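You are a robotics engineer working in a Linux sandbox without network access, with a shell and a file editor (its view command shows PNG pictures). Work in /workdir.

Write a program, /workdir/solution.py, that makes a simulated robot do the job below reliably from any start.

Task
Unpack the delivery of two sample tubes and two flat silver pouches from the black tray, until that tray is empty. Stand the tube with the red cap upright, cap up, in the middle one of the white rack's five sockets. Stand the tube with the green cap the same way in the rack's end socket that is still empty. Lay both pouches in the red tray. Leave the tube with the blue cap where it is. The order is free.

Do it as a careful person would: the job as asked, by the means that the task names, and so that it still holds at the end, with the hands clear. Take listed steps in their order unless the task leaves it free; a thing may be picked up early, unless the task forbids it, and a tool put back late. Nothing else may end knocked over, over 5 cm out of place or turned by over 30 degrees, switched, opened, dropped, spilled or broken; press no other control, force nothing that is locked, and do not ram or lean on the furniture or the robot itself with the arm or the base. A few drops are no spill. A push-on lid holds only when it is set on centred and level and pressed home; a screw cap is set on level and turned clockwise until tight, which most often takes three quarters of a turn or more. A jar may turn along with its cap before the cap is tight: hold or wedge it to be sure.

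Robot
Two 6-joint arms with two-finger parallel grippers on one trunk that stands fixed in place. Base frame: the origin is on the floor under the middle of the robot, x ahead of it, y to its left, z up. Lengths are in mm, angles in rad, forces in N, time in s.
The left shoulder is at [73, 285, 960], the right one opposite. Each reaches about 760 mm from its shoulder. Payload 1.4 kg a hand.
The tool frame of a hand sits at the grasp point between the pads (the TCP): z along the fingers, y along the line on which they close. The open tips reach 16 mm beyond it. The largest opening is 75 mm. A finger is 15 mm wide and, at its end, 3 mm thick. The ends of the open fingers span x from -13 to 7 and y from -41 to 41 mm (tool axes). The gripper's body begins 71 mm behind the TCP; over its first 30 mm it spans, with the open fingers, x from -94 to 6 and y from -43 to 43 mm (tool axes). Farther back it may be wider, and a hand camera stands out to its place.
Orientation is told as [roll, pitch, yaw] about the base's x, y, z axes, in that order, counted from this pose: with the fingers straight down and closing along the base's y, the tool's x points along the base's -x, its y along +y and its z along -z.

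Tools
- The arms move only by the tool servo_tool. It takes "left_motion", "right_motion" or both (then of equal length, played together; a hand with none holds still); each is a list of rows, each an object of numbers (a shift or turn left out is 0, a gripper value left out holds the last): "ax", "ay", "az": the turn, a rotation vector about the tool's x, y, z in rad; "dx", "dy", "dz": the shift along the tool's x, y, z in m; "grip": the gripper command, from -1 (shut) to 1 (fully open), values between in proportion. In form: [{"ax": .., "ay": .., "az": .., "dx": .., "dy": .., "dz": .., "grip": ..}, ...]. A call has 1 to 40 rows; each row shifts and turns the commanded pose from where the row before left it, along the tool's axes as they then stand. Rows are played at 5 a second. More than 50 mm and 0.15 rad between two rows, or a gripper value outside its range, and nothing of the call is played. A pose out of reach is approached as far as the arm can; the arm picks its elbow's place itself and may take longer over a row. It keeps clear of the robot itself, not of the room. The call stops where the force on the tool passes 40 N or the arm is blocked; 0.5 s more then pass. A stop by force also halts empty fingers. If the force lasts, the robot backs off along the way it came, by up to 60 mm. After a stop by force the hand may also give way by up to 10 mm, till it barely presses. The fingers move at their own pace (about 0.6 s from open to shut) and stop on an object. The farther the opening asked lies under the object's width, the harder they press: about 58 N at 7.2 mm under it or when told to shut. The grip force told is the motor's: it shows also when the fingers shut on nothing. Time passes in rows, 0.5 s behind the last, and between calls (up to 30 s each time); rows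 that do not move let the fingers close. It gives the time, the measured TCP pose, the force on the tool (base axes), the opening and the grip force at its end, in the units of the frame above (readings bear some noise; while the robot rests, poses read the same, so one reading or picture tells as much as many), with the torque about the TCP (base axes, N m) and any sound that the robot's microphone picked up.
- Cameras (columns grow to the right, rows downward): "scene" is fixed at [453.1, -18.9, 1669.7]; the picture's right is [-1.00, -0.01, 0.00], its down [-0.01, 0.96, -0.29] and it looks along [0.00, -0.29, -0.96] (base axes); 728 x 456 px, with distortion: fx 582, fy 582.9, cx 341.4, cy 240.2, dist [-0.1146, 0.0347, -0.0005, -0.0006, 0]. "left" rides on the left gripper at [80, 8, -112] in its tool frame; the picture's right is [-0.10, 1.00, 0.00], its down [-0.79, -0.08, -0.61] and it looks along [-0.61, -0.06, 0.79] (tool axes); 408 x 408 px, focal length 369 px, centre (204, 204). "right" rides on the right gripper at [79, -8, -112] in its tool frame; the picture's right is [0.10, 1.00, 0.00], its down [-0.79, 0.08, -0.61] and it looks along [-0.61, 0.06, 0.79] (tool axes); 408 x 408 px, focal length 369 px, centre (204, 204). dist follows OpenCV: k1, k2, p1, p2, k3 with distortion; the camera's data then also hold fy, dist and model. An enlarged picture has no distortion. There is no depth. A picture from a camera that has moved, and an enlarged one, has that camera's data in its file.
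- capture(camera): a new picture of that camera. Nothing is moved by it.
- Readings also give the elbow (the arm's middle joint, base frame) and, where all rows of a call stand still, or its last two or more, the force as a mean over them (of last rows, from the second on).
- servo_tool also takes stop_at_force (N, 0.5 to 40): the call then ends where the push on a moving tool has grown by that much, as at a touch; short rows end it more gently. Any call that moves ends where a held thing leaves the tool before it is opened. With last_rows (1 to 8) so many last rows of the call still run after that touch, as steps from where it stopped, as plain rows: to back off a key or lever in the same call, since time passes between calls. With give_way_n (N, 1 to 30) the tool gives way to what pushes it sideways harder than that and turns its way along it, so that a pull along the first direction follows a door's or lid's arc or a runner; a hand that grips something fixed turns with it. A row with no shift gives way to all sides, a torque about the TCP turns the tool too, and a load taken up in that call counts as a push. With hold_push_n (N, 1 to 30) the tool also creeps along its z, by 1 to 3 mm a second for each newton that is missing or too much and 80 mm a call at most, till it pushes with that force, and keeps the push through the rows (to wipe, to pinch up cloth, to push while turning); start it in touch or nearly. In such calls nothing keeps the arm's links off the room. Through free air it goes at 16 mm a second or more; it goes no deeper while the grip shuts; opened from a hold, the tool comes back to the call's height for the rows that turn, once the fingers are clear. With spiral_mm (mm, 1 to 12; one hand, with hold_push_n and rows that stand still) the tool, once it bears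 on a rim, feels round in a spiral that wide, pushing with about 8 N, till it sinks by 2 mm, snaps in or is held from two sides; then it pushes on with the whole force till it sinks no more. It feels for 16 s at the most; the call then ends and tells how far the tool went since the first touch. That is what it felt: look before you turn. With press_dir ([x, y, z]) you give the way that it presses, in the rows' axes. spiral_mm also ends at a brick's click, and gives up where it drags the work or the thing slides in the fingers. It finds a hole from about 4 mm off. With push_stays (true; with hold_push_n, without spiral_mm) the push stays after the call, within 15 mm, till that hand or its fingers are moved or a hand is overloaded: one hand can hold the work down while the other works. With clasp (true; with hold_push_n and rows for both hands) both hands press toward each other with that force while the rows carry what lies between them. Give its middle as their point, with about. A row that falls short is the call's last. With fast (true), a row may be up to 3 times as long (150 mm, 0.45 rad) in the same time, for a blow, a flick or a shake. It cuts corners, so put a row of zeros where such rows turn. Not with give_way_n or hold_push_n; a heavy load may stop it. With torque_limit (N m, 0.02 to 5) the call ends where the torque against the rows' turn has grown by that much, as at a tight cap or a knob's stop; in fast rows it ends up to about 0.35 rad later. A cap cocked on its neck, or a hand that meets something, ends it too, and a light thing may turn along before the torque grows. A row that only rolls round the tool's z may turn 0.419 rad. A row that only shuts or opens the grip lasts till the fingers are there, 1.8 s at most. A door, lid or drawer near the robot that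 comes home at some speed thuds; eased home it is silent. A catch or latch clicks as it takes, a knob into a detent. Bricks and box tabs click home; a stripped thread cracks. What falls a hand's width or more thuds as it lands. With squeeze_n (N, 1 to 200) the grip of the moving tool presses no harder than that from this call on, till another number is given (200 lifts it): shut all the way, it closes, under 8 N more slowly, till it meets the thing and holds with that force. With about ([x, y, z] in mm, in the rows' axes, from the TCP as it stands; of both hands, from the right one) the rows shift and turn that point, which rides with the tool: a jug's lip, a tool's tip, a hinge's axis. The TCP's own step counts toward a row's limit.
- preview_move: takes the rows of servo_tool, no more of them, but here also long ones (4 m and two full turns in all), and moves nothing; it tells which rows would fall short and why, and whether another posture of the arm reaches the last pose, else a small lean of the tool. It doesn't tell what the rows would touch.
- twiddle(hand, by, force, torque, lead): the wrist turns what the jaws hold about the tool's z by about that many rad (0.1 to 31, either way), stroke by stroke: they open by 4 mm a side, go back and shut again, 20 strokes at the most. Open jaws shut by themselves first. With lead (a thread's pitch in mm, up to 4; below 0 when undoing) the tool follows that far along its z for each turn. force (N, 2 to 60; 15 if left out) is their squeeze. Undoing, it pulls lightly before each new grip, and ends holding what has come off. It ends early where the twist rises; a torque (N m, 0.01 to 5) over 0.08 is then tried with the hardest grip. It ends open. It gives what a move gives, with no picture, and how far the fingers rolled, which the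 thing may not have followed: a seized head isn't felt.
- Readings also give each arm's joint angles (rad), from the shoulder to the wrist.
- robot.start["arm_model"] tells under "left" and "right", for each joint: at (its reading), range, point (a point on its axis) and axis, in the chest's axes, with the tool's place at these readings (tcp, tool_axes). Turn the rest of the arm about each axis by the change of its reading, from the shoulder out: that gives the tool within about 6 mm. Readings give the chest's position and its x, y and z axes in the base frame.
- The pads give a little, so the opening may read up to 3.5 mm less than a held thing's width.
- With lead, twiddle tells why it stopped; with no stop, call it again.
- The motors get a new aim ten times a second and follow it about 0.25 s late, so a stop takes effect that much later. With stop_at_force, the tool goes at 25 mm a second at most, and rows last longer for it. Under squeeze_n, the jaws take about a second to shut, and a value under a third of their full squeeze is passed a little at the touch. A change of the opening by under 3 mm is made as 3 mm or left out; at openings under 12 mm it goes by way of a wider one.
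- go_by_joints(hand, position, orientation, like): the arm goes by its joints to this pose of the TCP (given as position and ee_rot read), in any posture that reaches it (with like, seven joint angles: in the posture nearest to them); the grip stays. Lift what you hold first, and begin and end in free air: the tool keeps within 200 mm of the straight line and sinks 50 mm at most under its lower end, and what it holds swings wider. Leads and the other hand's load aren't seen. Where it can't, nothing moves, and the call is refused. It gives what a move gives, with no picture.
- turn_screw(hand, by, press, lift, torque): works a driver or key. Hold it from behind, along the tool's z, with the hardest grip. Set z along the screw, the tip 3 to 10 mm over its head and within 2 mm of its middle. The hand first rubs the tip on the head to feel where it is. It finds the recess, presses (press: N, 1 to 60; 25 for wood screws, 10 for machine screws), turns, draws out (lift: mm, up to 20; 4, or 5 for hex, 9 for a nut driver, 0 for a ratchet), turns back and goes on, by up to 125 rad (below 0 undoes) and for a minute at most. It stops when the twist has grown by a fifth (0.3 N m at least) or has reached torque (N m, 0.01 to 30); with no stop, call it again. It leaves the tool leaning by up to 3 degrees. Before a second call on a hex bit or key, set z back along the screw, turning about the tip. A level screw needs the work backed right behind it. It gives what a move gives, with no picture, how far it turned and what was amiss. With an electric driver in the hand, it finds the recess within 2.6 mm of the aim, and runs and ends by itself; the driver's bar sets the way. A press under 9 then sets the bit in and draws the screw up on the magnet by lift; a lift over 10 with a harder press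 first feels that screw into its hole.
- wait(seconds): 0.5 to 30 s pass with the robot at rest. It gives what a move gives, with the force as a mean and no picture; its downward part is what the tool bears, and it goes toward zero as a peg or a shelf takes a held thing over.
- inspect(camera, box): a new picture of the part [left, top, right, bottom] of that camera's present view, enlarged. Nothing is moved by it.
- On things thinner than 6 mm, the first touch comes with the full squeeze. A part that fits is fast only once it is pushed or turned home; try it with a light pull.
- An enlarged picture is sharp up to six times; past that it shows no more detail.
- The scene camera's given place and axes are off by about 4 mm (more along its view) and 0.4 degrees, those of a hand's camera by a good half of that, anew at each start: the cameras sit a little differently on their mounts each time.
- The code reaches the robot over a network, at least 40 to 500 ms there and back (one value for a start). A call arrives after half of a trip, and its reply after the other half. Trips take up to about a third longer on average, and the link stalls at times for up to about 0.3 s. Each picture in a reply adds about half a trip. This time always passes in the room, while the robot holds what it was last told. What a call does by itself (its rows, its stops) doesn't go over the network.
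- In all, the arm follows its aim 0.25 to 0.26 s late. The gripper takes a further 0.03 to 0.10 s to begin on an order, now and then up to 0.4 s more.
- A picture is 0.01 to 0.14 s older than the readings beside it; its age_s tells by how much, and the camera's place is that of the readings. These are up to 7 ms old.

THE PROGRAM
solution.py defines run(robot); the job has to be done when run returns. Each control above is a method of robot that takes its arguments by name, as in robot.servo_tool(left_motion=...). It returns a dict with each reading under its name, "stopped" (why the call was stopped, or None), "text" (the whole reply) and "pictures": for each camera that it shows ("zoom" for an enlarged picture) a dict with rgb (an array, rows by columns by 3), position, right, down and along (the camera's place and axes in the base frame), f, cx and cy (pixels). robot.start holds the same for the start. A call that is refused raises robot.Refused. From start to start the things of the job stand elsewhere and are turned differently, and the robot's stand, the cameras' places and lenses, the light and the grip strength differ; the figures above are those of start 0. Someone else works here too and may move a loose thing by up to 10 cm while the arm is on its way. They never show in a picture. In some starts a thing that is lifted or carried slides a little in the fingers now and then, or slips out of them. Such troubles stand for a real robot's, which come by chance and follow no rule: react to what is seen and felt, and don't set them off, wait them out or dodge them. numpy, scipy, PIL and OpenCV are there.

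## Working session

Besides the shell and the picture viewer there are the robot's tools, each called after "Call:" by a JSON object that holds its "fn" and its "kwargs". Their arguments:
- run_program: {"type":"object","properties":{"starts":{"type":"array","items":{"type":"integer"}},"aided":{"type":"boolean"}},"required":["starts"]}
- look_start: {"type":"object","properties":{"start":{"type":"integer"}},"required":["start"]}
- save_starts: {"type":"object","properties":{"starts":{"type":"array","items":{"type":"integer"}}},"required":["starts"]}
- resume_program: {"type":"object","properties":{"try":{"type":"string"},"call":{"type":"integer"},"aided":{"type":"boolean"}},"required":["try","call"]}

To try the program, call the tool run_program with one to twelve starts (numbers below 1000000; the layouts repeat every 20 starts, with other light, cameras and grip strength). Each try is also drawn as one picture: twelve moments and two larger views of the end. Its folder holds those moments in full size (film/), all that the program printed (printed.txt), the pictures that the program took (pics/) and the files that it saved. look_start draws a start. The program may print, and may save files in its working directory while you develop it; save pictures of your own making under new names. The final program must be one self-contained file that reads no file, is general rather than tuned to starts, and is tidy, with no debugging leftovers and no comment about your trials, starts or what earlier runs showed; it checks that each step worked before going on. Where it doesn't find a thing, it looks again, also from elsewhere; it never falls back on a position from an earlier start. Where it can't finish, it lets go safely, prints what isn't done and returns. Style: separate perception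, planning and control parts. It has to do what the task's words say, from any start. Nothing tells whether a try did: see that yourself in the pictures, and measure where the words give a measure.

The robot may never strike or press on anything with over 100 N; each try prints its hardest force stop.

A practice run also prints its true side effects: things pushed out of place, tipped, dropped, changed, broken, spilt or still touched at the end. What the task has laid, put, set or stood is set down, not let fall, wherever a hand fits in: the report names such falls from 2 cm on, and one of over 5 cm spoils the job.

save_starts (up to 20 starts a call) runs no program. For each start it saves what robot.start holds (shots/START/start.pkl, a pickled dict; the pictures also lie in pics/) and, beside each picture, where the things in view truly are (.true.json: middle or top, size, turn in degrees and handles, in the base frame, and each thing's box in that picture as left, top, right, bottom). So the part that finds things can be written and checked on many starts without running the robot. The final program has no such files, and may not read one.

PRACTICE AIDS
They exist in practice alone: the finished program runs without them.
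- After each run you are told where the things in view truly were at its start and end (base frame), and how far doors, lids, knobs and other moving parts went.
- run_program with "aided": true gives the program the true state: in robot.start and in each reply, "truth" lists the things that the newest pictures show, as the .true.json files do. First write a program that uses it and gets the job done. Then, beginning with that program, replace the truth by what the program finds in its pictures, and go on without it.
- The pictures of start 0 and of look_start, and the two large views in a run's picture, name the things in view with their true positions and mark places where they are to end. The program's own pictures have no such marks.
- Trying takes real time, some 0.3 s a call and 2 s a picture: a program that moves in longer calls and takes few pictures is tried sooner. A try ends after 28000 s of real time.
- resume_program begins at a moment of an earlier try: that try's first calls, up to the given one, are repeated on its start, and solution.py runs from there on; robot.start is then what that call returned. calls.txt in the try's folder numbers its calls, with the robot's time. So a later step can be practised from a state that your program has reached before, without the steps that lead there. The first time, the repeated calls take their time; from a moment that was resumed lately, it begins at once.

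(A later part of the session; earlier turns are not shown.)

```bash
cd /workdir; ls; wc -l src/*.py dev/*; cat dev/build.sh; cat src/0_head.py src/1_vision.py
```

```text
__pycache__
dev
pics
runs
shots
sim
solution.py
src
src_old
start0
   104 src/0_head.py
   435 src/1_vision.py
   286 src/2_things.py
   132 src/2z_lookout.py
   292 src/3_plan.py
   107 src/4_control.py
   402 src/5_job.py
   102 dev/base0.py
     3 dev/build.sh
    18 dev/caps.py
    53 dev/debug.py
    23 dev/e1.py
    12 dev/e2.py
     9 dev/e3.py
    25 dev/e4.py
    34 dev/e5.py
    19 dev/e6.py
    10 dev/ends.py
   103 dev/fit0.py
    38 dev/lib.py
    13 dev/mont.py
     7 dev/p1.py
    50 dev/p2.py
    98 dev/p3.py
   116 dev/p4.py
    94 dev/p5.py
    26 dev/p6.py
    23 dev/p7.py
    46 dev/p8.py
    32 dev/p9.py
     3 dev/pl.sh
    17 dev/ps.sh
    26 dev/sl.sh
    17 dev/util.py
     4 dev/which.py
  2779 total
#!/bin/bash
# build.sh [extra files]: development build with logging
cd /workdir; cat src/*.py "$@" dev/debug.py > solution.py; python3 -m py_compile solution.py; date
"""Unpack two sample tubes and two pouches from the black tray.

Parts: geometry, perception (pictures -> places of things and of the hand),
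planning (places -> hand poses), control (hand poses -> robot calls), the job.
Lengths are in mm, angles in rad.
"""
from dataclasses import dataclass, field

import cv2
import numpy as np

# ----------------------------------------------------------------------------
# Geometry
# ----------------------------------------------------------------------------

UP = np.array([0.0, 0.0, 1.0])
FINGERS_DOWN = np.diag([-1.0, 1.0, -1.0])
DEG = np.pi / 180


def turn(vector):
    return cv2.Rodrigues(np.asarray(vector, float))[0]


def turn_vector(matrix):
    return cv2.Rodrigues(np.ascontiguousarray(matrix))[0].ravel()


def unit(vector):
    return vector / (np.linalg.norm(vector, axis=-1, keepdims=True) + 1e-12)


def wrap(angle, period=2 * np.pi):
    return (angle + period / 2) % period - period / 2


def bearing(vector):
    return float(np.arctan2(vector[1], vector[0]))


def level(angle):
    """The level unit vector with this bearing."""
    return np.array([np.cos(angle), np.sin(angle), 0.0])


def apart(a, b):
    """Distance between two points as seen from above."""
    return float(np.hypot(a[0] - b[0], a[1] - b[1]))


def lean(axis):
    """Angle between an axis and the vertical."""
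    return float(np.arccos(np.clip(axis[2], -1, 1)))


def swing(a, b):
    """The shortest turn that takes unit vector a to unit vector b."""
    normal = np.cross(a, b)
    return turn(unit(normal) * np.arctan2(np.linalg.norm(normal), a @ b))


@dataclass(frozen=True, eq=False)
class Pose:
    p: np.ndarray
    R: np.ndarray = field(default_factory=lambda: np.eye(3))

    @staticmethod
    def flat(x, y, z, yaw=0.0):
        return Pose(np.array([x, y, z], float), turn(UP * yaw))

    @property
    def yaw(self):
        return bearing(self.R[:, 0])

    @property
    def axis(self):
        return self.R[:, 2]

    def __mul__(self, other):
        return Pose(self.p + self.R @ other.p, self.R @ other.R)

    def inverse(self):
        return Pose(-self.R.T @ self.p, self.R.T)

    def outer(self, points):
        return np.asarray(points, float) @ self.R.T + self.p

    def inner(self, points):
        return (np.asarray(points, float) - self.p) @ self.R

    def shifted(self, shift):
        return Pose(self.p + shift, self.R)

    def at_height(self, z):
        return Pose(np.array([self.p[0], self.p[1], z]), self.R)

    def toward(self, other, share):
        return Pose(self.p + share * (other.p - self.p),
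                    self.R @ turn(share * turn_vector(self.R.T @ other.R)))

    def angle_to(self, other):
        return float(np.linalg.norm(turn_vector(self.R.T @ other.R)))


# ----------------------------------------------------------------------------
# Perception: pictures, shapes and fitting
# ----------------------------------------------------------------------------

class View:
    """A picture with its lens, the pose of its camera and a mask of usable pixels."""

    def __init__(self, picture):
        self.rgb = cv2.GaussianBlur(np.asarray(picture["rgb"], np.float32), (0, 0), 0.8)
        axes = np.array([picture["right"], picture["down"], picture["along"]], float).T
        u, _, vt = np.linalg.svd(axes)
        self.pose = Pose(np.array(picture["position"], float), u @ vt)
        self.focal = np.array([picture["f"], picture.get("fy", picture["f"])], float)
        self.centre = np.array([picture["cx"], picture["cy"]], float)
        self.dist = np.array(picture.get("dist", np.zeros(5)), float)
        self.usable = np.ones(self.rgb.shape[:2], np.uint8)
        self._channels = {}

    def pixels(self, local):
        """Pixels of points given in the camera's frame; far outside for unseen ones."""
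        depth = np.maximum(local[..., 2], 1.0)
        x, y = local[..., 0] / depth, local[..., 1] / depth
        r2 = x * x + y * y
        if self.dist.any():
            k1, k2, p1, p2, k3 = self.dist
            gain = np.where(r2 < 1.5, 1 + r2 * (k1 + r2 * (k2 + r2 * k3)), 1.0)
            x, y = (x * gain + 2 * p1 * x * y + p2 * (r2 + 2 * x * x),
                    y * gain + 2 * p2 * x * y + p1 * (r2 + 2 * y * y))
        return np.clip(np.stack([x, y], -1) * self.focal + self.centre, -9000, 9000)

    def project(self, points):
        return self.pixels(self.pose.inner(points))

    def ray(self, pixel):
        seen = ((np.asarray(pixel, float) - self.centre) / self.focal).reshape(1, 1, 2)
        x, y = cv2.undistortPoints(seen, np.eye(3), self.dist).ravel()
        return self.pose.R @ unit(np.array([x, y, 1.0]))

    def on_level(self, pixel, z):
        ray = self.ray(pixel)
        return self.pose.p + ray * (z - self.pose.p[2]) / min(ray[2], -1e-3)

    @staticmethod
    def sample(image, pixels):
        at = np.asarray(pixels, np.float32) - 0.5
        return cv2.remap(image, at[..., 0], at[..., 1], cv2.INTER_LINEAR,
                         borderMode=cv2.BORDER_REPLICATE)

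    def sees(self, pixels, border=2):
        height, width = self.usable.shape
        u, v = pixels[..., 0], pixels[..., 1]
        inside = (u > border) & (u < width - border) & (v > border) & (v < height - border)
        return inside & (self.usable[np.clip(v, 0, height - 1).astype(int),
                                     np.clip(u, 0, width - 1).astype(int)] > 0)

    def silhouette(self, points, margin=0):
        """Mask of the convex hull of these points."""
        mask = np.zeros_like(self.usable)
        local = self.pose.inner(points)
        local = local[local[:, 2] > 15]
        if len(local) >= 3:
            hull = cv2.convexHull(self.pixels(local).astype(np.int32))
            cv2.fillConvexPoly(mask, hull, 1)
            if margin:
                cv2.polylines(mask, [hull], True, 1, 2 * margin)
        return mask > 0

    def channel(self, name):
        """An image that is high on things of that kind and steps down at their edges."""
        if name not in self._channels:
            r, g, b = cv2.split(self.rgb)
            self._channels[name] = {
                "dark": lambda: (b - r - g) / 100,
                "white": lambda: b / 100,
                "red": lambda: (r - 1.3 * g) / 70,
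                "green": lambda: (g - 1.2 * r) / 60,
                "blue": lambda: (b - 1.2 * r) / 80,
            }[name]()
        return self._channels[name]

    def learn_channel(self, name, colour):
        """Add a channel that is high where the picture has this colour."""
        self._channels[name] = -np.minimum(np.linalg.norm(self.rgb - colour, axis=2), 110) / 90

    def coloured(self, name):
        """Mask of the strongly red, green or blue pixels."""
        r, g, b = cv2.split(self.rgb + 4)
        if name == "red":
            return (r > 1.6 * g) & (r > 1.5 * b) & (g - b < 0.18 * (r - b)) & (r > 45)
        if name == "green":
            return (g > 1.35 * r) & (g > 1.1 * b) & (g > 45)
        return (b > 2.2 * r) & (b > 1.3 * g) & (g > 1.35 * r) & (b > 55)


def block(low, high):
    return np.array([[x, y, z] for x in (low[0], high[0]) for y in (low[1], high[1])
                     for z in (low[2], high[2])], float)


def rounded_outline(half_x, half_y, radius, spacing):
    """Points and outward normals round a rectangle with rounded corners."""
    points, normals = [], []
    for side, (out, along) in enumerate([(half_x, half_y), (half_y, half_x)] * 2):
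        frame = turn(UP * side * np.pi / 2)
        straight = along - radius
        for s in np.linspace(-straight, straight, int(2 * straight / spacing) + 1):
            points.append(frame @ [out, s, 0])
            normals.append(frame[:, 0])
        for angle in (22 * DEG, 45 * DEG, 68 * DEG):
            points.append(frame @ ([out - radius, straight, 0] + radius * level(angle)))
            normals.append(frame @ level(angle))
    return np.array(points), np.array(normals)


def inset(x, y, half_x, half_y):
    """How far inside a rectangle these points lie (below 0 outside)."""
    return np.minimum(half_x - np.abs(x), half_y - np.abs(y))


class Tray:
    """An open tray; its origin is under its middle."""
    FLOOR = 4.0

    def __init__(self, half_x, half_y, height, corner, foot_inset, foot_z, channel):
        self.half = np.array([half_x, half_y])
        self.height, self.channel = height, channel
        self.radius = float(np.hypot(half_x, half_y))
        rim, self.normals = rounded_outline(half_x, half_y, corner, 6)
        self.rings = np.stack([rim + UP * height, rim - self.normals * foot_inset + UP * foot_z])
        self.hull = self.rings.reshape(-1, 3)

    def edges(self, eye):
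        """Points of the outline as seen from eye, outward directions and tangents."""
        rays = self.rings - eye
        outermost = ((rays * self.normals).sum(-1) / np.maximum(-rays[..., 2], 1)).argmax(0)
        points = self.rings[outermost, np.arange(len(self.normals))]
        return points, self.normals, np.cross(UP, self.normals)

    def pattern(self, x, y):
        depth = inset(x, y, *self.half)
        return (depth > 0) & (depth < 7), (depth < -2) & (depth > -9)

    def distance(self, points):
        """Distance of points from the walls."""
        x, y, z = points.T
        return np.hypot(np.maximum(np.abs(inset(x, y, *self.half) - 2.5) - 2.5, 0),
                        np.maximum(z - self.height, 0))


class Rack:
    """Five square sockets in a row along x; its origin is under its middle."""
    channel = "white"
    height, FLOOR, PITCH, radius = 40.0, 5.0, 40.0, 118.0
    half = np.array([107.0, 30.0])
    BOXES = ([((-107, -30, 0), (107, 30, 5)), ((-100, 14, 5), (100, 18, 40)),
              ((-100, -18, 5), (100, -14, 40))]
             + [((c - 6, -14, 5), (c + 6, 14, 40)) for c in range(-100, 101, 40)])
    hull = np.vstack([block((-107, -30, 0), (107, 30, 5)), block((-106, -18, 5), (106, 18, 40))])

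    def __init__(self):
        lines = []
        for s in (1, -1):
            lines += [((-98, 18 * s, 40), (98, 18 * s, 40), (0, s, 0), 4),
                      ((106 * s, -12, 40), (106 * s, 12, 40), (s, 0, 0), 2),
                      ((-105, 30 * s, 5), (105, 30 * s, 5), (0, s, 0), 6)]
            for c in range(-80, 81, 40):
                lines += [((c - 12, 14 * s, 40), (c + 12, 14 * s, 40), (0, -s, 0), 4),
                          ((c + 14 * s, -12, 40), (c + 14 * s, 12, 40), (-s, 0, 0), 3)]
        samples = []
        for a, b, normal, spacing in lines:
            a, b = np.array(a, float), np.array(b, float)
            count = int(np.linalg.norm(b - a) / spacing)
            samples += [(a + (b - a) * (i + 0.5) / count, normal, unit(b - a)) for i in range(count)]
        self.points, self.normals, self.tangents = (np.array(c, float) for c in zip(*samples))

    def edges(self, eye):
        points = self.points.copy()
        points[(points[:, 2] < 6) & (((eye - points) * self.normals).sum(1) > 0), 2] = 0
        start = points + 0.3 * self.normals
        rays = eye - start + 1e-9
        clear = np.ones(len(points), bool)
        for low, high in self.BOXES:
            near, far = (low - start) / rays, (high - start) / rays
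            enter, leave = np.minimum(near, far).max(1), np.maximum(near, far).min(1)
            clear &= ~((leave > enter) & (enter > 1e-3))
        return points[clear], self.normals[clear], self.tangents[clear]

    def pattern(self, x, y):
        depth = inset(x, y, 106, 18)
        hole = (inset(wrap(x, self.PITCH), y, 14, 14) > 0) & (np.abs(x) < 100)
        return (depth > 0) & ~hole, hole | ((depth < 0) & (depth > -10) & (np.abs(y) < 18))

    def distance(self, points):
        return np.min([np.linalg.norm(np.maximum(np.abs(points) - corner, 0), axis=1)
                       for corner in ((107, 30, 5), (106, 18, 40))], axis=0)


class Cylinder:
    """A cylinder round z."""

    def __init__(self, radius, low, high, channel, ends=(True, True), sides=True):
        self.radius, self.low, self.high = radius, low, high
        self.channel, self.ends, self.sides = channel, ends, sides
        self.normals = np.array([level(a) for a in np.arange(0, 360, 9) * DEG])
        self.hull = np.vstack([self.normals * radius + UP * z for z in (low, high)])

    def edges(self, eye):
        points, outward, tangents = ([np.zeros((0, 3))] for _ in range(3))
        facing = self.normals @ eye > self.radius
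        for z, sign, wanted in zip((self.low, self.high), (-1, 1), self.ends):
            normals = self.normals[facing != ((eye[2] - z) * sign > 0)]
            if wanted:
                points.append(normals * self.radius + UP * z)
                outward.append(normals + UP * sign)
                tangents.append(np.cross(UP, normals))
        distance = np.hypot(eye[0], eye[1])
        if self.sides and distance > self.radius:
            heights = np.arange(self.low + 1.5, self.high - 1, 2.0)[:, None]
            for sign in (-1, 1):
                normal = level(bearing(eye) + sign * np.arccos(self.radius / distance))
                points.append(normal * self.radius + UP * heights)
                outward.append(np.tile(normal, (len(heights), 1)))
                tangents.append(np.tile(UP, (len(heights), 1)))
        return np.vstack(points), np.vstack(outward), np.vstack(tangents)


BLACK_TRAY = Tray(139.5, 149.5, 28.3, 12.0, 1.5, 4.0, "dark")
RED_TRAY = Tray(90.5, 70.5, 28.5, 14.0, 3.0, 1.5, "red")
FIXTURES = {"black tray": BLACK_TRAY, "red tray": RED_TRAY, "rack": Rack()}
RACK = FIXTURES["rack"]
SOCKET_DEPTH = RACK.height - RACK.FLOOR

# A tube's origin is the middle of its foot.
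TUBE_LENGTH, CAP_HEIGHT, CAP_RADIUS = 85.0, 13.0, 11.6
CAP_MIDDLE = TUBE_LENGTH - CAP_HEIGHT / 2
CAPS = {colour: Cylinder(CAP_RADIUS, TUBE_LENGTH - CAP_HEIGHT, TUBE_LENGTH, colour)
        for colour in ("red", "green", "blue")}
FILLING_SIDES = Cylinder(8.55, 3.3, 48.0, "filling", ends=(False, False))
FILLING_END = Cylinder(8.55, 3.3, 48.0, "filling", ends=(True, False), sides=False)
TUBE = Cylinder(CAP_RADIUS, 0.0, TUBE_LENGTH, None)
POUCH_HALF, POUCH_THICKNESS, POUCH_COUNT = np.array([69.0, 47.0]), 12.0, 2
POUCH_AREA = 4 * POUCH_HALF.prod()


@dataclass
class Edges:
    """Where the outline of one shape was found in a picture."""
    points: np.ndarray
    normals: np.ndarray
    found: np.ndarray
    weights: np.ndarray

    def misses(self, view, local):
        return ((view.pixels(local.outer(self.points)) - self.found) * self.normals).sum(1)


def find_edges(view, shape, local, reach, free=None):
    """Seek a shape's outline within reach pixels; local is its pose in the camera's frame."""
    points, outward, tangents = shape.edges(local.inner(np.zeros(3)))
    pixels = view.pixels(local.outer(points))
    keep = view.sees(pixels, 3) & (local.outer(points)[:, 2] > 20)
    if free is not None:
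        keep[keep] = free[pixels[keep, 1].astype(int), pixels[keep, 0].astype(int)]
    points, outward, tangents, pixels = points[keep], outward[keep], tangents[keep], pixels[keep]
    if not len(points):
        return Edges(points, pixels, pixels, np.zeros(0))
    along = unit(view.pixels(local.outer(points + 0.5 * tangents)) - pixels)
    normals = np.stack([-along[:, 1], along[:, 0]], 1)
    outside = view.pixels(local.outer(points + 0.5 * outward)) - pixels
    normals *= np.sign((outside * normals).sum(1))[:, None]
    steps = np.arange(-reach - 1.5, reach + 1.6, 0.5)
    lines = pixels[:, None] + normals[:, None] * steps[:, None]
    image = view.channel(shape.channel)
    profile = sum(view.sample(image, lines + along[:, None] * s) for s in (-1.5, 0, 1.5)) / 3
    drop, steps = profile[:, :-4] - profile[:, 4:], steps[2:-2]
    merit = np.minimum(drop, 0.3 + 0.05 * drop) * np.exp(-0.5 * (steps / reach) ** 2)
    rows, best = np.arange(len(points)), merit[:, 1:-1].argmax(1) + 1
    for _ in range(3):
        here = drop[rows, best]
        best = np.clip(best + (drop[rows, best + 1] > here) - (drop[rows, best - 1] > here),
                       1, len(steps) - 2)
    before, peak, after = drop[rows, best - 1], drop[rows, best], drop[rows, best + 1]
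    fine = 0.5 * (before - after) / np.minimum(before - 2 * peak + after, -1e-6)
    offsets = steps[best] + 0.5 * np.clip(fine, -1, 1)
    return Edges(points, normals, pixels + normals * offsets[:, None],
                 np.clip((peak - 0.04) / 0.1, 0, 1))


@dataclass
class Fit:
    x: np.ndarray
    covariance: np.ndarray
    matched: np.ndarray
    sought: np.ndarray

    @property
    def shares(self):
        return self.matched / np.maximum(self.sought, 1)


def fit_shapes(view, shapes, place, mean, covariance, reaches, guess=None, free=None):
    """Fit parameters x, under a Gaussian prior, so that the shapes' outlines lie on edges.

    place(x) gives each shape's pose in the camera's frame.
    """
    x = np.array(mean if guess is None else guess, float)
    prior = np.linalg.inv(covariance)
    nudges = np.sqrt(np.diag(covariance)) * 1e-3
    free = free or [None] * len(shapes)
    for reach in reaches:
        edges = [find_edges(view, shape, local, reach, mask)
                 for shape, local, mask in zip(shapes, place(x), free)]

        def misses(at):
            return [e.misses(view, local) for e, local in zip(edges, place(at))]

        strength = np.concatenate([e.weights for e in edges])
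        here = np.concatenate(misses(x))
        slope = np.stack([(np.concatenate(misses(x + step)) - here) / step.sum()
                          for step in np.diag(nudges)], 1)
        change = np.zeros_like(x)
        for _ in range(5):
            weights = 0.5 * strength / (1 + ((here + slope @ change) / (reach / 3)) ** 2) ** 2
            information = (slope.T * weights) @ slope + prior
            change = -np.linalg.solve(information, (slope.T * weights) @ here + prior @ (x - mean))
        x = x + change
    matched = [(e.weights * (np.abs(m) < 1.5)).sum() for e, m in zip(edges, misses(x))]
    return Fit(x, np.linalg.inv(information), np.array(matched),
               np.array([len(e.weights) for e in edges]))


def spread(*deviations):
    return np.diag(np.square(np.array(deviations, float)))


class Plan:
    """A view redrawn as seen from above, true to scale on one level."""

    def __init__(self, view, z, region, step):
        (x0, y0), (x1, y1) = region
        self.view, self.z, self.step = view, z, step
        self.x, self.y = np.meshgrid(np.arange(x0, x1, step), np.arange(y0, y1, step))
        self.points = np.stack([self.x, self.y, np.full_like(self.x, z)], -1)
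        self.pixels = view.project(self.points)
        self.seen = view.sees(self.pixels)

    def redraw(self, image):
        return self.view.sample(np.asarray(image, np.float32), self.pixels)

    def usual(self, values):
        return float(np.median(values[self.seen]))

    def best_match(self, evidence, pattern, radius, angles):
        """Score and pose of the pattern that has most evidence inside and least around it."""
        count = int(radius / self.step) + 1
        x, y = np.meshgrid(*[np.arange(-count, count + 1) * self.step] * 2)
        evidence = np.where(self.seen, evidence, 0).astype(np.float32)
        best = (-np.inf, None)
        for angle in angles:
            c, s = np.cos(angle), np.sin(angle)
            inside, around = pattern(c * x + s * y, c * y - s * x)
            kernel = (inside / inside.sum() - around / around.sum()).astype(np.float32)
            scores = cv2.filter2D(evidence, -1, kernel, borderType=cv2.BORDER_CONSTANT)
            at = np.unravel_index(scores.argmax(), scores.shape)
            if scores[at] > best[0]:
                best = (float(scores[at]), Pose.flat(self.x[at], self.y[at], self.z, angle))
        return best


def around(point, radius):
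    return (point[0] - radius, point[1] - radius), (point[0] + radius, point[1] + radius)


def search_fixture(view, shape, bench, region, angles=None):
    """Score and rough pose of a tray or the rack."""
    plan = Plan(view, bench + shape.height, region, 2.0 if shape is RACK else 3.5)
    if not plan.seen.any():
        return 0.0, None
    red, green, blue = cv2.split(np.log(plan.redraw(view.rgb) + 8))
    light, cold = green - plan.usual(green), blue - green - plan.usual(blue - green)
    if shape is RED_TRAY:
        evidence = np.clip(2 * (red - green - 0.4), -0.5, 0.5)
    elif shape is RACK:
        evidence = np.clip(light + np.minimum(2 * cold, 0.3), -0.5, 0.6)
    else:
        evidence = np.clip(np.minimum(-light - 0.3, 5 * (cold - 0.07)), -0.4, 0.4)
    if angles is None:
        angles = np.arange(-90, 90, 3) * DEG
    score, pose = plan.best_match(evidence, shape.pattern, shape.radius + 20, angles)
    return score, pose.at_height(bench)


def refine_fixture(view, shape, pose, reaches=(8, 5, 3, 3), free=None, rise=0.01):
    """A fixture's pose fitted to its edges, and the fit."""
    to_camera = view.pose.inverse()
    fit = fit_shapes(view, [shape], lambda x: [to_camera * Pose.flat(*x)],
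                     np.r_[pose.p, pose.yaw], spread(8, 8, rise, 4 * DEG), reaches, free=[free])
    return Pose.flat(*fit.x), fit


def find_bench(view, region, heights):
    """The height of the bench, from the size at which a tray shows."""
    angles = np.arange(-90, 90, 4.5) * DEG
    for shape in (RED_TRAY, BLACK_TRAY):
        found = [search_fixture(view, shape, z, region, angles) for z in heights]
        found = sorted((f for f in found if f[1]), key=lambda f: -f[0])[:3]
        fits = [refine_fixture(view, shape, pose, (8, 5, 3, 3), rise=40) for _, pose in found]
        fits = [(fit.matched[0], pose.p[2]) for pose, fit in fits if fit.shares[0] > 0.7]
        if fits:
            return max(fits)[1]
    return None


def refine_bench(view, fixtures):
    """The bench's height and the fixtures' poses, fitted together."""
    names, to_camera = list(fixtures), view.pose.inverse()

    def poses(x):
        return [Pose.flat(a, b, x[0], yaw) for a, b, yaw in x[1:].reshape(-1, 3)]

    mean = np.concatenate([[fixtures[names[0]].p[2]]]
                          + [np.r_[fixtures[n].p[:2], fixtures[n].yaw] for n in names])
    fit = fit_shapes(view, [FIXTURES[n] for n in names], lambda x: [to_camera * p for p in poses(x)],
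                     mean, spread(15, *[8, 8, 2 * DEG] * len(names)), (4, 3, 3))
    return float(fit.x[0]), dict(zip(names, poses(fit.x)))


def find_fixture(view, shape, bench, region, free=None):
    _, pose = search_fixture(view, shape, bench, region)
    if pose is None:
        return None
    pose, fit = refine_fixture(view, shape, pose, (5, 3, 3) if shape is RACK else (8, 5, 3, 3), free)
    return pose if fit.shares[0] > 0.4 and fit.matched[0] > 30 else None
```

```bash
cd /workdir; cat src/2_things.py src/2z_lookout.py
```

```text
# ----------------------------------------------------------------------------
# Perception: tubes, pouches and the hand's true pose
# ----------------------------------------------------------------------------

def on_floor(point, bench, fixtures):
    """The spot under a point: on the floor of a tray or of the rack, or else on the bench."""
    for name, pose in fixtures.items():
        if inset(*pose.inner(point)[:2], *FIXTURES[name].half) > 0:
            bench += FIXTURES[name].FLOOR
            break
    return np.array([point[0], point[1], bench])


def cap_blobs(view, colour, z, hidden=None):
    """Places on level z of the patches that may be a cap of this colour, likeliest first."""
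    mask = view.coloured(colour) & (view.usable > 0)
    if hidden is not None:
        mask &= ~hidden
    mask = cv2.morphologyEx(mask.astype(np.uint8), cv2.MORPH_OPEN, np.ones((3, 3), np.uint8))
    _, _, stats, centres = cv2.connectedComponentsWithStats(mask)
    blobs = []
    for (_, _, width, height, area), centre in zip(stats[1:], centres[1:] + 0.5):
        point = view.on_level(centre, z)
        size = 2 * CAP_RADIUS * view.focal[0] / view.pose.inner(point)[2]
        fullness = area / (np.pi / 4 * size ** 2)
        if 0.25 < fullness < 2.6 and max(width, height) < 2.2 * size and area > 0.4 * width * height:
            blobs.append((abs(np.log(fullness)), point))
    return [point for _, point in sorted(blobs, key=lambda b: b[0])]


def fit_standing_tube(view, colour, foot, rise=1.0):
    """The pose of a tube that stands near foot, and the share of its cap's outline that fits."""
    to_camera = view.pose.inverse()
    size = CAP_RADIUS * view.focal[0] / view.pose.inner(foot + UP * CAP_MIDDLE)[2]
    fit = fit_shapes(view, [CAPS[colour]], lambda x: [to_camera * Pose(x)], foot,
                     spread(10, 10, rise), (max(4, int(size / 2)), 4, 3, 3))
    return Pose(fit.x), (fit.shares[0] if fit.sought[0] > 20 else 0.0)


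def learn_filling(view, tube):
    axis = tube.outer([[0, 0, z] for z in range(12, 42, 2)])
    pixels = view.project(axis)
    seen = view.sees(pixels)
    pixels = pixels[seen] if seen.any() else pixels
    view.learn_channel("filling", np.median(view.sample(view.rgb, pixels[None])[0], axis=0))


def fit_held_tube(view, colour, tool, held, fresh=False):
    """The pose in the hand of a tube last known at held; None if its cap isn't there.

    The filling shows the tube's direction sharply only against a plain ground, as just after
    the grip. Later the cap's slide is followed, and the direction changes on a large swing only.
    """
    to_camera = view.pose.inverse() * tool
    cap = held.outer(UP * CAP_MIDDLE)
    across = np.cross([0, 1, 0], held.axis)

    def in_hand(x):
        turned = turn(x[3] * across + [0, x[4], 0]) @ held.R
        middle = cap + x[0] * across + [0, x[1], 0] + x[2] * held.axis
        return Pose(middle - turned @ UP * CAP_MIDDLE, turned)

    def attempt(shapes, covariance, reaches, guess):
        learn_filling(view, tool * in_hand(guess))
        return fit_shapes(view, shapes, lambda x: [to_camera * in_hand(x)] * len(shapes),
                          np.zeros(5), covariance, reaches, guess)

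    whole, stiff = [CAPS[colour], FILLING_SIDES, FILLING_END], (0.03 * DEG, 0.03 * DEG)
    slide = (2.0, 3.0, 2.0) if fresh else (0.5, 0.5, 4.0)
    slid = [attempt(whole[:1], spread(*slide, *stiff), reaches, np.zeros(5))
            for reaches in ((5, 3, 3), (24, 16, 10, 5, 3))]
    if max(fit.shares[0] for fit in slid) < 0.7:
        slide = (6.0, 3.0, 8.0)
        slid += [attempt(whole[:1], spread(*slide, *stiff), (24, 16, 10, 5, 3), -np.eye(5)[2] * drop)
                 for drop in (0, 7, 14)]
    slid = max(slid, key=lambda fit: fit.matched[0])
    note("slid", shares=slid.shares, x=slid.x[:3])
    if slid.shares[0] < 0.4:
        return None
    same = attempt(whole, spread(*slide, *stiff), (3,), slid.x)
    if not fresh and same.shares[0] > 0.75 and same.shares[2] > 0.5:
        return in_hand(slid.x)
    swung = max((attempt(whole, spread(*slide, 2 * DEG, 10 * DEG), (8, 5, 3, 3),
                         slid.x + [0, 0, 0, 0, pitch * DEG])
                 for pitch in (0, -5, 5, -10, 10, -16, 16, -24, 24)),
                key=lambda fit: fit.shares.sum() - 0.5 * abs(fit.x[4]))
    note("swung", same=same.shares, best=swung.shares, x=swung.x[:3], r=swung.x[3:] / DEG)
    if fresh:
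        believed = swung.shares[2] > max(0.6, same.shares[2] - 0.1)
    else:
        believed = abs(swung.x[4]) > 6 * DEG and swung.shares.sum() > same.shares.sum() + 0.5
    return in_hand(swung.x if believed else slid.x)


def foil(view, fixtures):
    """Evidence, from -1 to 1, that a pixel shows foil or label: lighter than its ground, and grey."""
    red, green, blue = cv2.split(np.log(view.rgb + 8))
    bright = max(np.percentile(green[view.usable > 0], 90), np.log(150))
    least = np.full_like(green, bright - 1.0)
    grey = 20 * np.minimum(blue - red + 0.14, blue - green + 0.11)
    for name, pose in fixtures.items():
        shape = FIXTURES[name]
        if shape is RACK:
            continue
        inside = view.silhouette(pose.outer(shape.rings[0] - 3 * shape.normals)) & (view.usable > 0)
        if inside.any():
            ground = np.percentile(green[inside], 55) if shape is BLACK_TRAY else bright - 2.0
            least[inside] = min(ground + 0.5, bright - 0.7)
            grey[inside] = 6 * (0.33 - np.abs(red - green)[inside])
    evidence = np.clip(np.minimum(4 * (green - least), grey), -1, 1)
    evidence[(blue - red > 0.5) & (blue - green > 0.45)] = 1
    return evidence


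def changed(view, earlier):
    """Mask of the pixels that differ from an earlier picture of the same camera."""
    step = np.abs(np.log(view.rgb + 8) - np.log(earlier.rgb + 8)).max(axis=2)
    return cv2.morphologyEx((step > 0.15).astype(np.uint8), cv2.MORPH_CLOSE, np.ones((7, 7))) > 0


def foil_plan(view, evidence, z, region):
    """A plan of the region, and the evidence for foil on it without specks and gaps."""
    plan = Plan(view, z, region, 2.5)
    evidence = np.where(plan.seen, plan.redraw(evidence), -1).astype(np.float32)
    evidence = cv2.morphologyEx(evidence, cv2.MORPH_CLOSE, np.ones((5, 5), np.uint8))
    return plan, cv2.morphologyEx(evidence, cv2.MORPH_OPEN, np.ones((5, 5), np.uint8))


def pouch_share(spots):
    """The share of a flat pouch's area that so many spots of a foil plan make up."""
    return len(spots) * 2.5 ** 2 / POUCH_AREA


@dataclass
class Pouch:
    """Its pose has x along its length; spots are the points where its foil shows."""
    pose: Pose
    spots: np.ndarray

    @property
    def flat(self):
        return pouch_share(self.spots) > 0.85

    def spots_near(self, point, radius):
        return self.spots[np.linalg.norm(self.spots[:, :2] - point[:2], axis=1) < radius]

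    @staticmethod
    def over(spots):
        length = np.linalg.eigh(np.cov(spots[:, :2].T))[1][:, 1]
        return Pouch(Pose.flat(*spots.mean(0), bearing(length)), spots)


def pouch_pattern(x, y):
    depth = inset(x, y, *POUCH_HALF)
    return (depth > 0), (depth < -1) & (depth > -12)


def find_pouches(view, evidence, z, region):
    """The pouches, flat or folded, that lie on level z, likeliest first."""
    plan, evidence = foil_plan(view, evidence, z, region)
    pouches = []
    while len(pouches) < POUCH_COUNT and pouch_share(plan.points[evidence > 0]) > 0.15:
        _, pose = plan.best_match(evidence, pouch_pattern, 100, np.arange(-90, 90, 3) * DEG)
        local = pose.inner(plan.points)
        near = inset(local[..., 0], local[..., 1], *POUCH_HALF) > -5
        pouch = Pouch(pose, plan.points[near & (evidence > 0)])
        if pouch_share(pouch.spots) < 0.15:
            break
        pouches.append(pouch if pouch.flat else Pouch.over(pouch.spots))
        evidence[near] = -0.3
    return pouches


def tray_load(view, evidence, tray):
    """Spots of the foil in the red tray and of what reaches out from it."""
    plan, evidence = foil_plan(view, evidence, tray.p[2] + 22, around(tray.p, 220))
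    local = tray.inner(plan.points)
    _, patches = cv2.connectedComponents((evidence > 0).astype(np.uint8))
    inside = inset(local[..., 0], local[..., 1], *RED_TRAY.half) > 8
    return plan.points[np.isin(patches, patches[inside & (evidence > 0)])]


def mask_own_fingers(view, opening):
    """Strike the gripper out of a hand camera's picture."""
    w, scale = opening, view.usable.shape[1] / 408
    parts = [[(218 - 1.32 * w, 138 - 0.09 * w), (216 - 1.38 * w, 320), (80 - 2.2 * w, 320),
              (100 - 2.0 * w, 268 - 0.2 * w), (168 - 1.41 * w, 200 - 0.3 * w),
              (203 - 1.32 * w, 135 - 0.09 * w)],
             [(204 + 1.3 * w, 138 + 0.1 * w), (198 + 1.25 * w, 190), (196 + 1.3 * w, 380),
              (340 + 2.0 * w, 380), (322 + 1.5 * w, 285), (250 + 1.4 * w, 198 + 0.05 * w),
              (219 + 1.32 * w, 137 + 0.12 * w)],
             [(0, 305), (330 - 1.5 * w, 318), (335 - 1.5 * w, 358), (408, 365), (408, 408), (0, 408)]]
    for part in parts:
        cv2.fillPoly(view.usable, [(np.array(part) * scale).astype(np.int32)], 0)


class HandError:
    """How the hand's true pose differs from its reading.

    x holds a shift in the base frame, and a shift and a turn in the tool's frame.
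    """

    def __init__(self):
        self.x = np.zeros(9)
        self.covariance = spread(6, 6, 8, 4, 4, 4, *[3 * DEG] * 3)
        self.seen_at = None

    def true(self, read, x=None):
        x = self.x if x is None else x
        return (read * Pose(x[3:6], turn(x[6:9]))).shifted(x[:3])

    def read(self, true):
        return true.shifted(-self.x[:3]) * Pose(self.x[3:6], turn(self.x[6:9])).inverse()

    def loosened(self, read):
        """The covariance after the arm has gone on to this pose."""
        if self.seen_at is None:
            return self.covariance
        way = min(np.linalg.norm(read.p - self.seen_at.p), 300)
        angle = min(read.angle_to(self.seen_at), 1.5)
        shift, rotation = 0.4 + 0.008 * way + 2 * angle, (0.1 + 0.001 * way + 0.8 * angle) * DEG
        return self.covariance + spread(*[shift] * 3, 0.1, 0.1, 0.1, *[rotation] * 3)

    def update(self, view, read, mount, fixtures, free):
        """Learn from the fixtures' edges in a hand picture.

        Gives each fixture's refitted pose, the share of its visible outline that fits, and
        the count of outline points in view.
        """
        names = list(fixtures)
        covariance = np.zeros((9 + 3 * len(names),) * 2)
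        covariance[:9, :9] = self.loosened(read)
        covariance[9:, 9:] = spread(*[1.0, 1.0, 0.3 * DEG] * len(names))
        mean = np.r_[self.x, np.zeros(3 * len(names))]

        def poses(x):
            return [Pose.flat(*(fixtures[n].p + [dx, dy, 0]), fixtures[n].yaw + dyaw)
                    for n, (dx, dy, dyaw) in zip(names, x[9:].reshape(-1, 3))]

        def place(x):
            to_camera = (self.true(read, x) * mount).inverse()
            return [to_camera * pose for pose in poses(x)]

        def attempt(guess, reaches):
            return fit_shapes(view, [FIXTURES[n] for n in names], place, mean, covariance,
                              reaches, guess, [free[n] for n in names])

        def merit(fit):
            return fit.matched.sum() - 0.4 * fit.sought.sum()

        if self.seen_at is None:
            guesses = self.rough_guesses(view, names, place, mean)
        else:
            guesses = [mean + np.eye(len(mean))[i] * s for i in range(3) for s in (-4, 4)]
        fits = [attempt(mean, (5, 3, 3)), attempt(mean, (12, 8, 5, 3, 3))]
        if self.seen_at is None or max(f.matched.sum() / max(f.sought.sum(), 1) for f in fits) < 0.7:
            fits += [attempt(guess, (10, 6, 4, 3, 3)) for guess in guesses]
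        fit = max(fits, key=merit)
        good = fit.matched.sum() > max(25, 0.5 * fit.sought.sum())
        if good:
            self.x, self.covariance, self.seen_at = fit.x[:9], fit.covariance[:9, :9], read
        return good, {n: found for n, found in zip(names, zip(poses(fit.x), fit.shares, fit.sought))}

    @staticmethod
    def rough_guesses(view, names, place, mean):
        """The errors, out of a coarse grid, under which the fixtures' outlines fit best."""
        blurred = [cv2.GaussianBlur(view.channel(FIXTURES[n].channel), (0, 0), 5) for n in names]
        outlines = [FIXTURES[n].edges(local.inner(np.zeros(3))) for n, local in zip(names, place(mean))]
        scored = []
        angles = np.arange(-6, 6.1, 2) * DEG
        for roll in angles:
            for pitch in np.arange(-9, 9.1, 1.5) * DEG:
                for yaw in angles:
                    x = mean.copy()
                    x[6:9] = roll, pitch, yaw
                    score = 0.0
                    for image, local, (points, normals, _) in zip(blurred, place(x), outlines):
                        pixels = view.pixels(local.outer([points - 3 * normals, points + 3 * normals]))
                        inner, outer = view.sample(image, pixels)
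                        score += np.clip(inner - outer, -0.3, 0.3)[view.sees(pixels).all(0)].sum()
                    scored.append((score, x))
        guesses = [x for _, x in sorted(scored, key=lambda s: -s[0])[:6]]
        sideways = [np.eye(len(mean))[i] * s for i in (0, 1) for s in (-10, 10)]
        return guesses + [x + shift for x in [mean] + guesses[:2] for shift in sideways]




class Lookout:
    """Takes the pictures and keeps the places of the things."""

    def __init__(self, robot, arm):
        self.robot, self.arm = robot, arm
        self.mount = arm.reading.inverse() * View(robot.start["pictures"][arm.side]).pose
        x, y, z = arm.reach.shoulder
        self.region = (x + 200, y - 600), (x + 820, y + 450)
        self.heights = z + np.arange(-300, -40, 30)
        self.bench = None
        self.fixtures, self.tubes, self.pouches = {}, {}, []
        self.foil_in_tray = np.zeros((0, 3))
        self.free_end = None
        self.first_view = self.first_covered = None
        self.arrivals = 0

    def socket(self, number):
        """The middle of a socket's floor, counted from the middle one toward the free end."""
        rack = self.fixtures["rack"]
        side = np.sign(rack.R[:, 0] @ self.free_end)
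        return rack.outer([side * number * RACK.PITCH, 0, RACK.FLOOR])

    def covered(self, view, *names):
        """Mask of these fixtures in a picture."""
        mask = np.zeros(view.usable.shape, bool)
        for name in names:
            if name in self.fixtures:
                mask |= view.silhouette(self.fixtures[name].outer(FIXTURES[name].hull), 3)
        return mask

    def covered_by_rack(self, view):
        """Mask of the rack and the tubes in a picture."""
        mask = self.covered(view, "rack")
        for tube in self.tubes.values():
            mask |= view.silhouette(tube.outer(TUBE.hull), 3)
        return mask

    def scene(self):
        return View(self.robot.capture(camera="scene")["pictures"]["scene"])

    def find_fixtures(self, view, names):
        for name in names:
            pose = find_fixture(view, FIXTURES[name], self.bench, self.region)
            if pose:
                self.fixtures[name] = pose

    def find_tubes(self, view, colours):
        for colour in colours:
            tube = self.standing_tube(view, colour)
            if tube:
                self.tubes[colour] = tube
        if self.free_end is None and "rack" in self.fixtures and "blue" in self.tubes:
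            self.free_end = unit(self.fixtures["rack"].p - self.tubes["blue"].p)

    def standing_tube(self, view, colour):
        hidden = self.covered(view, "red tray") if colour == "red" else None
        for cap in cap_blobs(view, colour, self.bench + Tray.FLOOR + CAP_MIDDLE, hidden)[:3]:
            tube, share = fit_standing_tube(view, colour, on_floor(cap, self.bench, self.fixtures))
            note("   cap", colour, tube=tube.p, share=share)
            if share > 0.6:
                return tube
        return None

    def find_foil(self, view):
        """Find the pouches. Off the trays, only what wasn't there at first may be one."""
        if self.first_view is None:
            self.first_view, self.first_covered = view, self.covered(view, *FIXTURES)
        corners = [pose.outer(FIXTURES[name].hull) for name, pose in self.fixtures.items()]
        nearby = view.silhouette(np.vstack(corners), 35)
        new = changed(view, self.first_view) & ~self.first_covered & nearby
        allowed = (new | self.covered(view, "black tray", "red tray")) & ~self.covered_by_rack(view)
        evidence = np.where(allowed, foil(view, self.fixtures), -1)
        if "red tray" in self.fixtures:
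            spots = tray_load(view, evidence, self.fixtures["red tray"])
            self.arrivals += pouch_share(spots) > pouch_share(self.foil_in_tray) + 0.08
            self.foil_in_tray = spots
            evidence[view.silhouette(spots, 3) | self.covered(view, "red tray")] = -1
        self.pouches = find_pouches(view, evidence, self.bench + POUCH_THICKNESS, self.region)

    def overhang(self):
        """The pouch that hangs out over the red tray's rim, if there is one."""
        spots = self.foil_in_tray
        if not len(spots) or "red tray" not in self.fixtures:
            return None
        local = self.fixtures["red tray"].inner(spots)
        outside = spots[inset(local[:, 0], local[:, 1], *RED_TRAY.half) < 0]
        if pouch_share(outside) < 0.1:
            return None
        return Pouch.over(spots[np.linalg.norm(spots - outside.mean(0), axis=1) < 95])

    def survey(self):
        """Find everything anew in a picture of the scene camera."""
        view = self.scene()
        first = self.bench is None
        self.fixtures, self.tubes, self.pouches = {}, {}, []
        if first:
            self.bench = find_bench(view, self.region, self.heights)
            if self.bench is None:
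                return
        self.find_fixtures(view, FIXTURES)
        if first and self.fixtures:
            self.bench, self.fixtures = refine_bench(view, self.fixtures)
        self.find_tubes(view, CAPS)
        if self.fixtures:
            self.find_foil(view)
        note("survey", bench=self.bench, fixtures=self.fixtures)
        note("      ", tubes={c: t.p for c, t in self.tubes.items()}, pouches=[(p.pose, pouch_share(p.spots)) for p in self.pouches], foil=pouch_share(self.foil_in_tray), out=pouch_share(self.foil_in_tray[inset(*self.fixtures["red tray"].inner(self.foil_in_tray).T[:2], *RED_TRAY.half) < 0]) if "red tray" in self.fixtures else None)

    def glance(self, load=None):
        """A hand picture, with its camera's pose corrected by the fixtures that it shows.

        load holds points, in the tool's frame, round what the hand carries. Gives the view,
        the hand's true pose and how well each fixture fits.
        """
        view = View(self.robot.capture(camera=self.arm.side)["pictures"][self.arm.side])
        mask_own_fingers(view, self.arm.opening)
        read = view.pose * self.mount.inverse()
        view.pose = self.arm.error.true(read) * self.mount
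        clear = np.ones(view.usable.shape, bool)
        for tube in self.tubes.values():
            clear &= ~view.silhouette(tube.outer(TUBE.hull), 4)
        if load is not None:
            clear &= ~view.silhouette(self.arm.error.true(read).outer(load), 4)
        free = {n: clear if n == "rack" else clear & ~self.covered(view, "rack") for n in self.fixtures}
        good, seen = self.arm.error.update(view, read, self.mount, self.fixtures, free)
        view.pose = self.arm.error.true(read) * self.mount
        note("glance", good=good, x=self.arm.error.x[:6], r=self.arm.error.x[6:] / DEG, seen={n: (round(s[1], 2), int(s[2])) for n, s in seen.items()})
        return view, self.arm.error.true(read), seen
```

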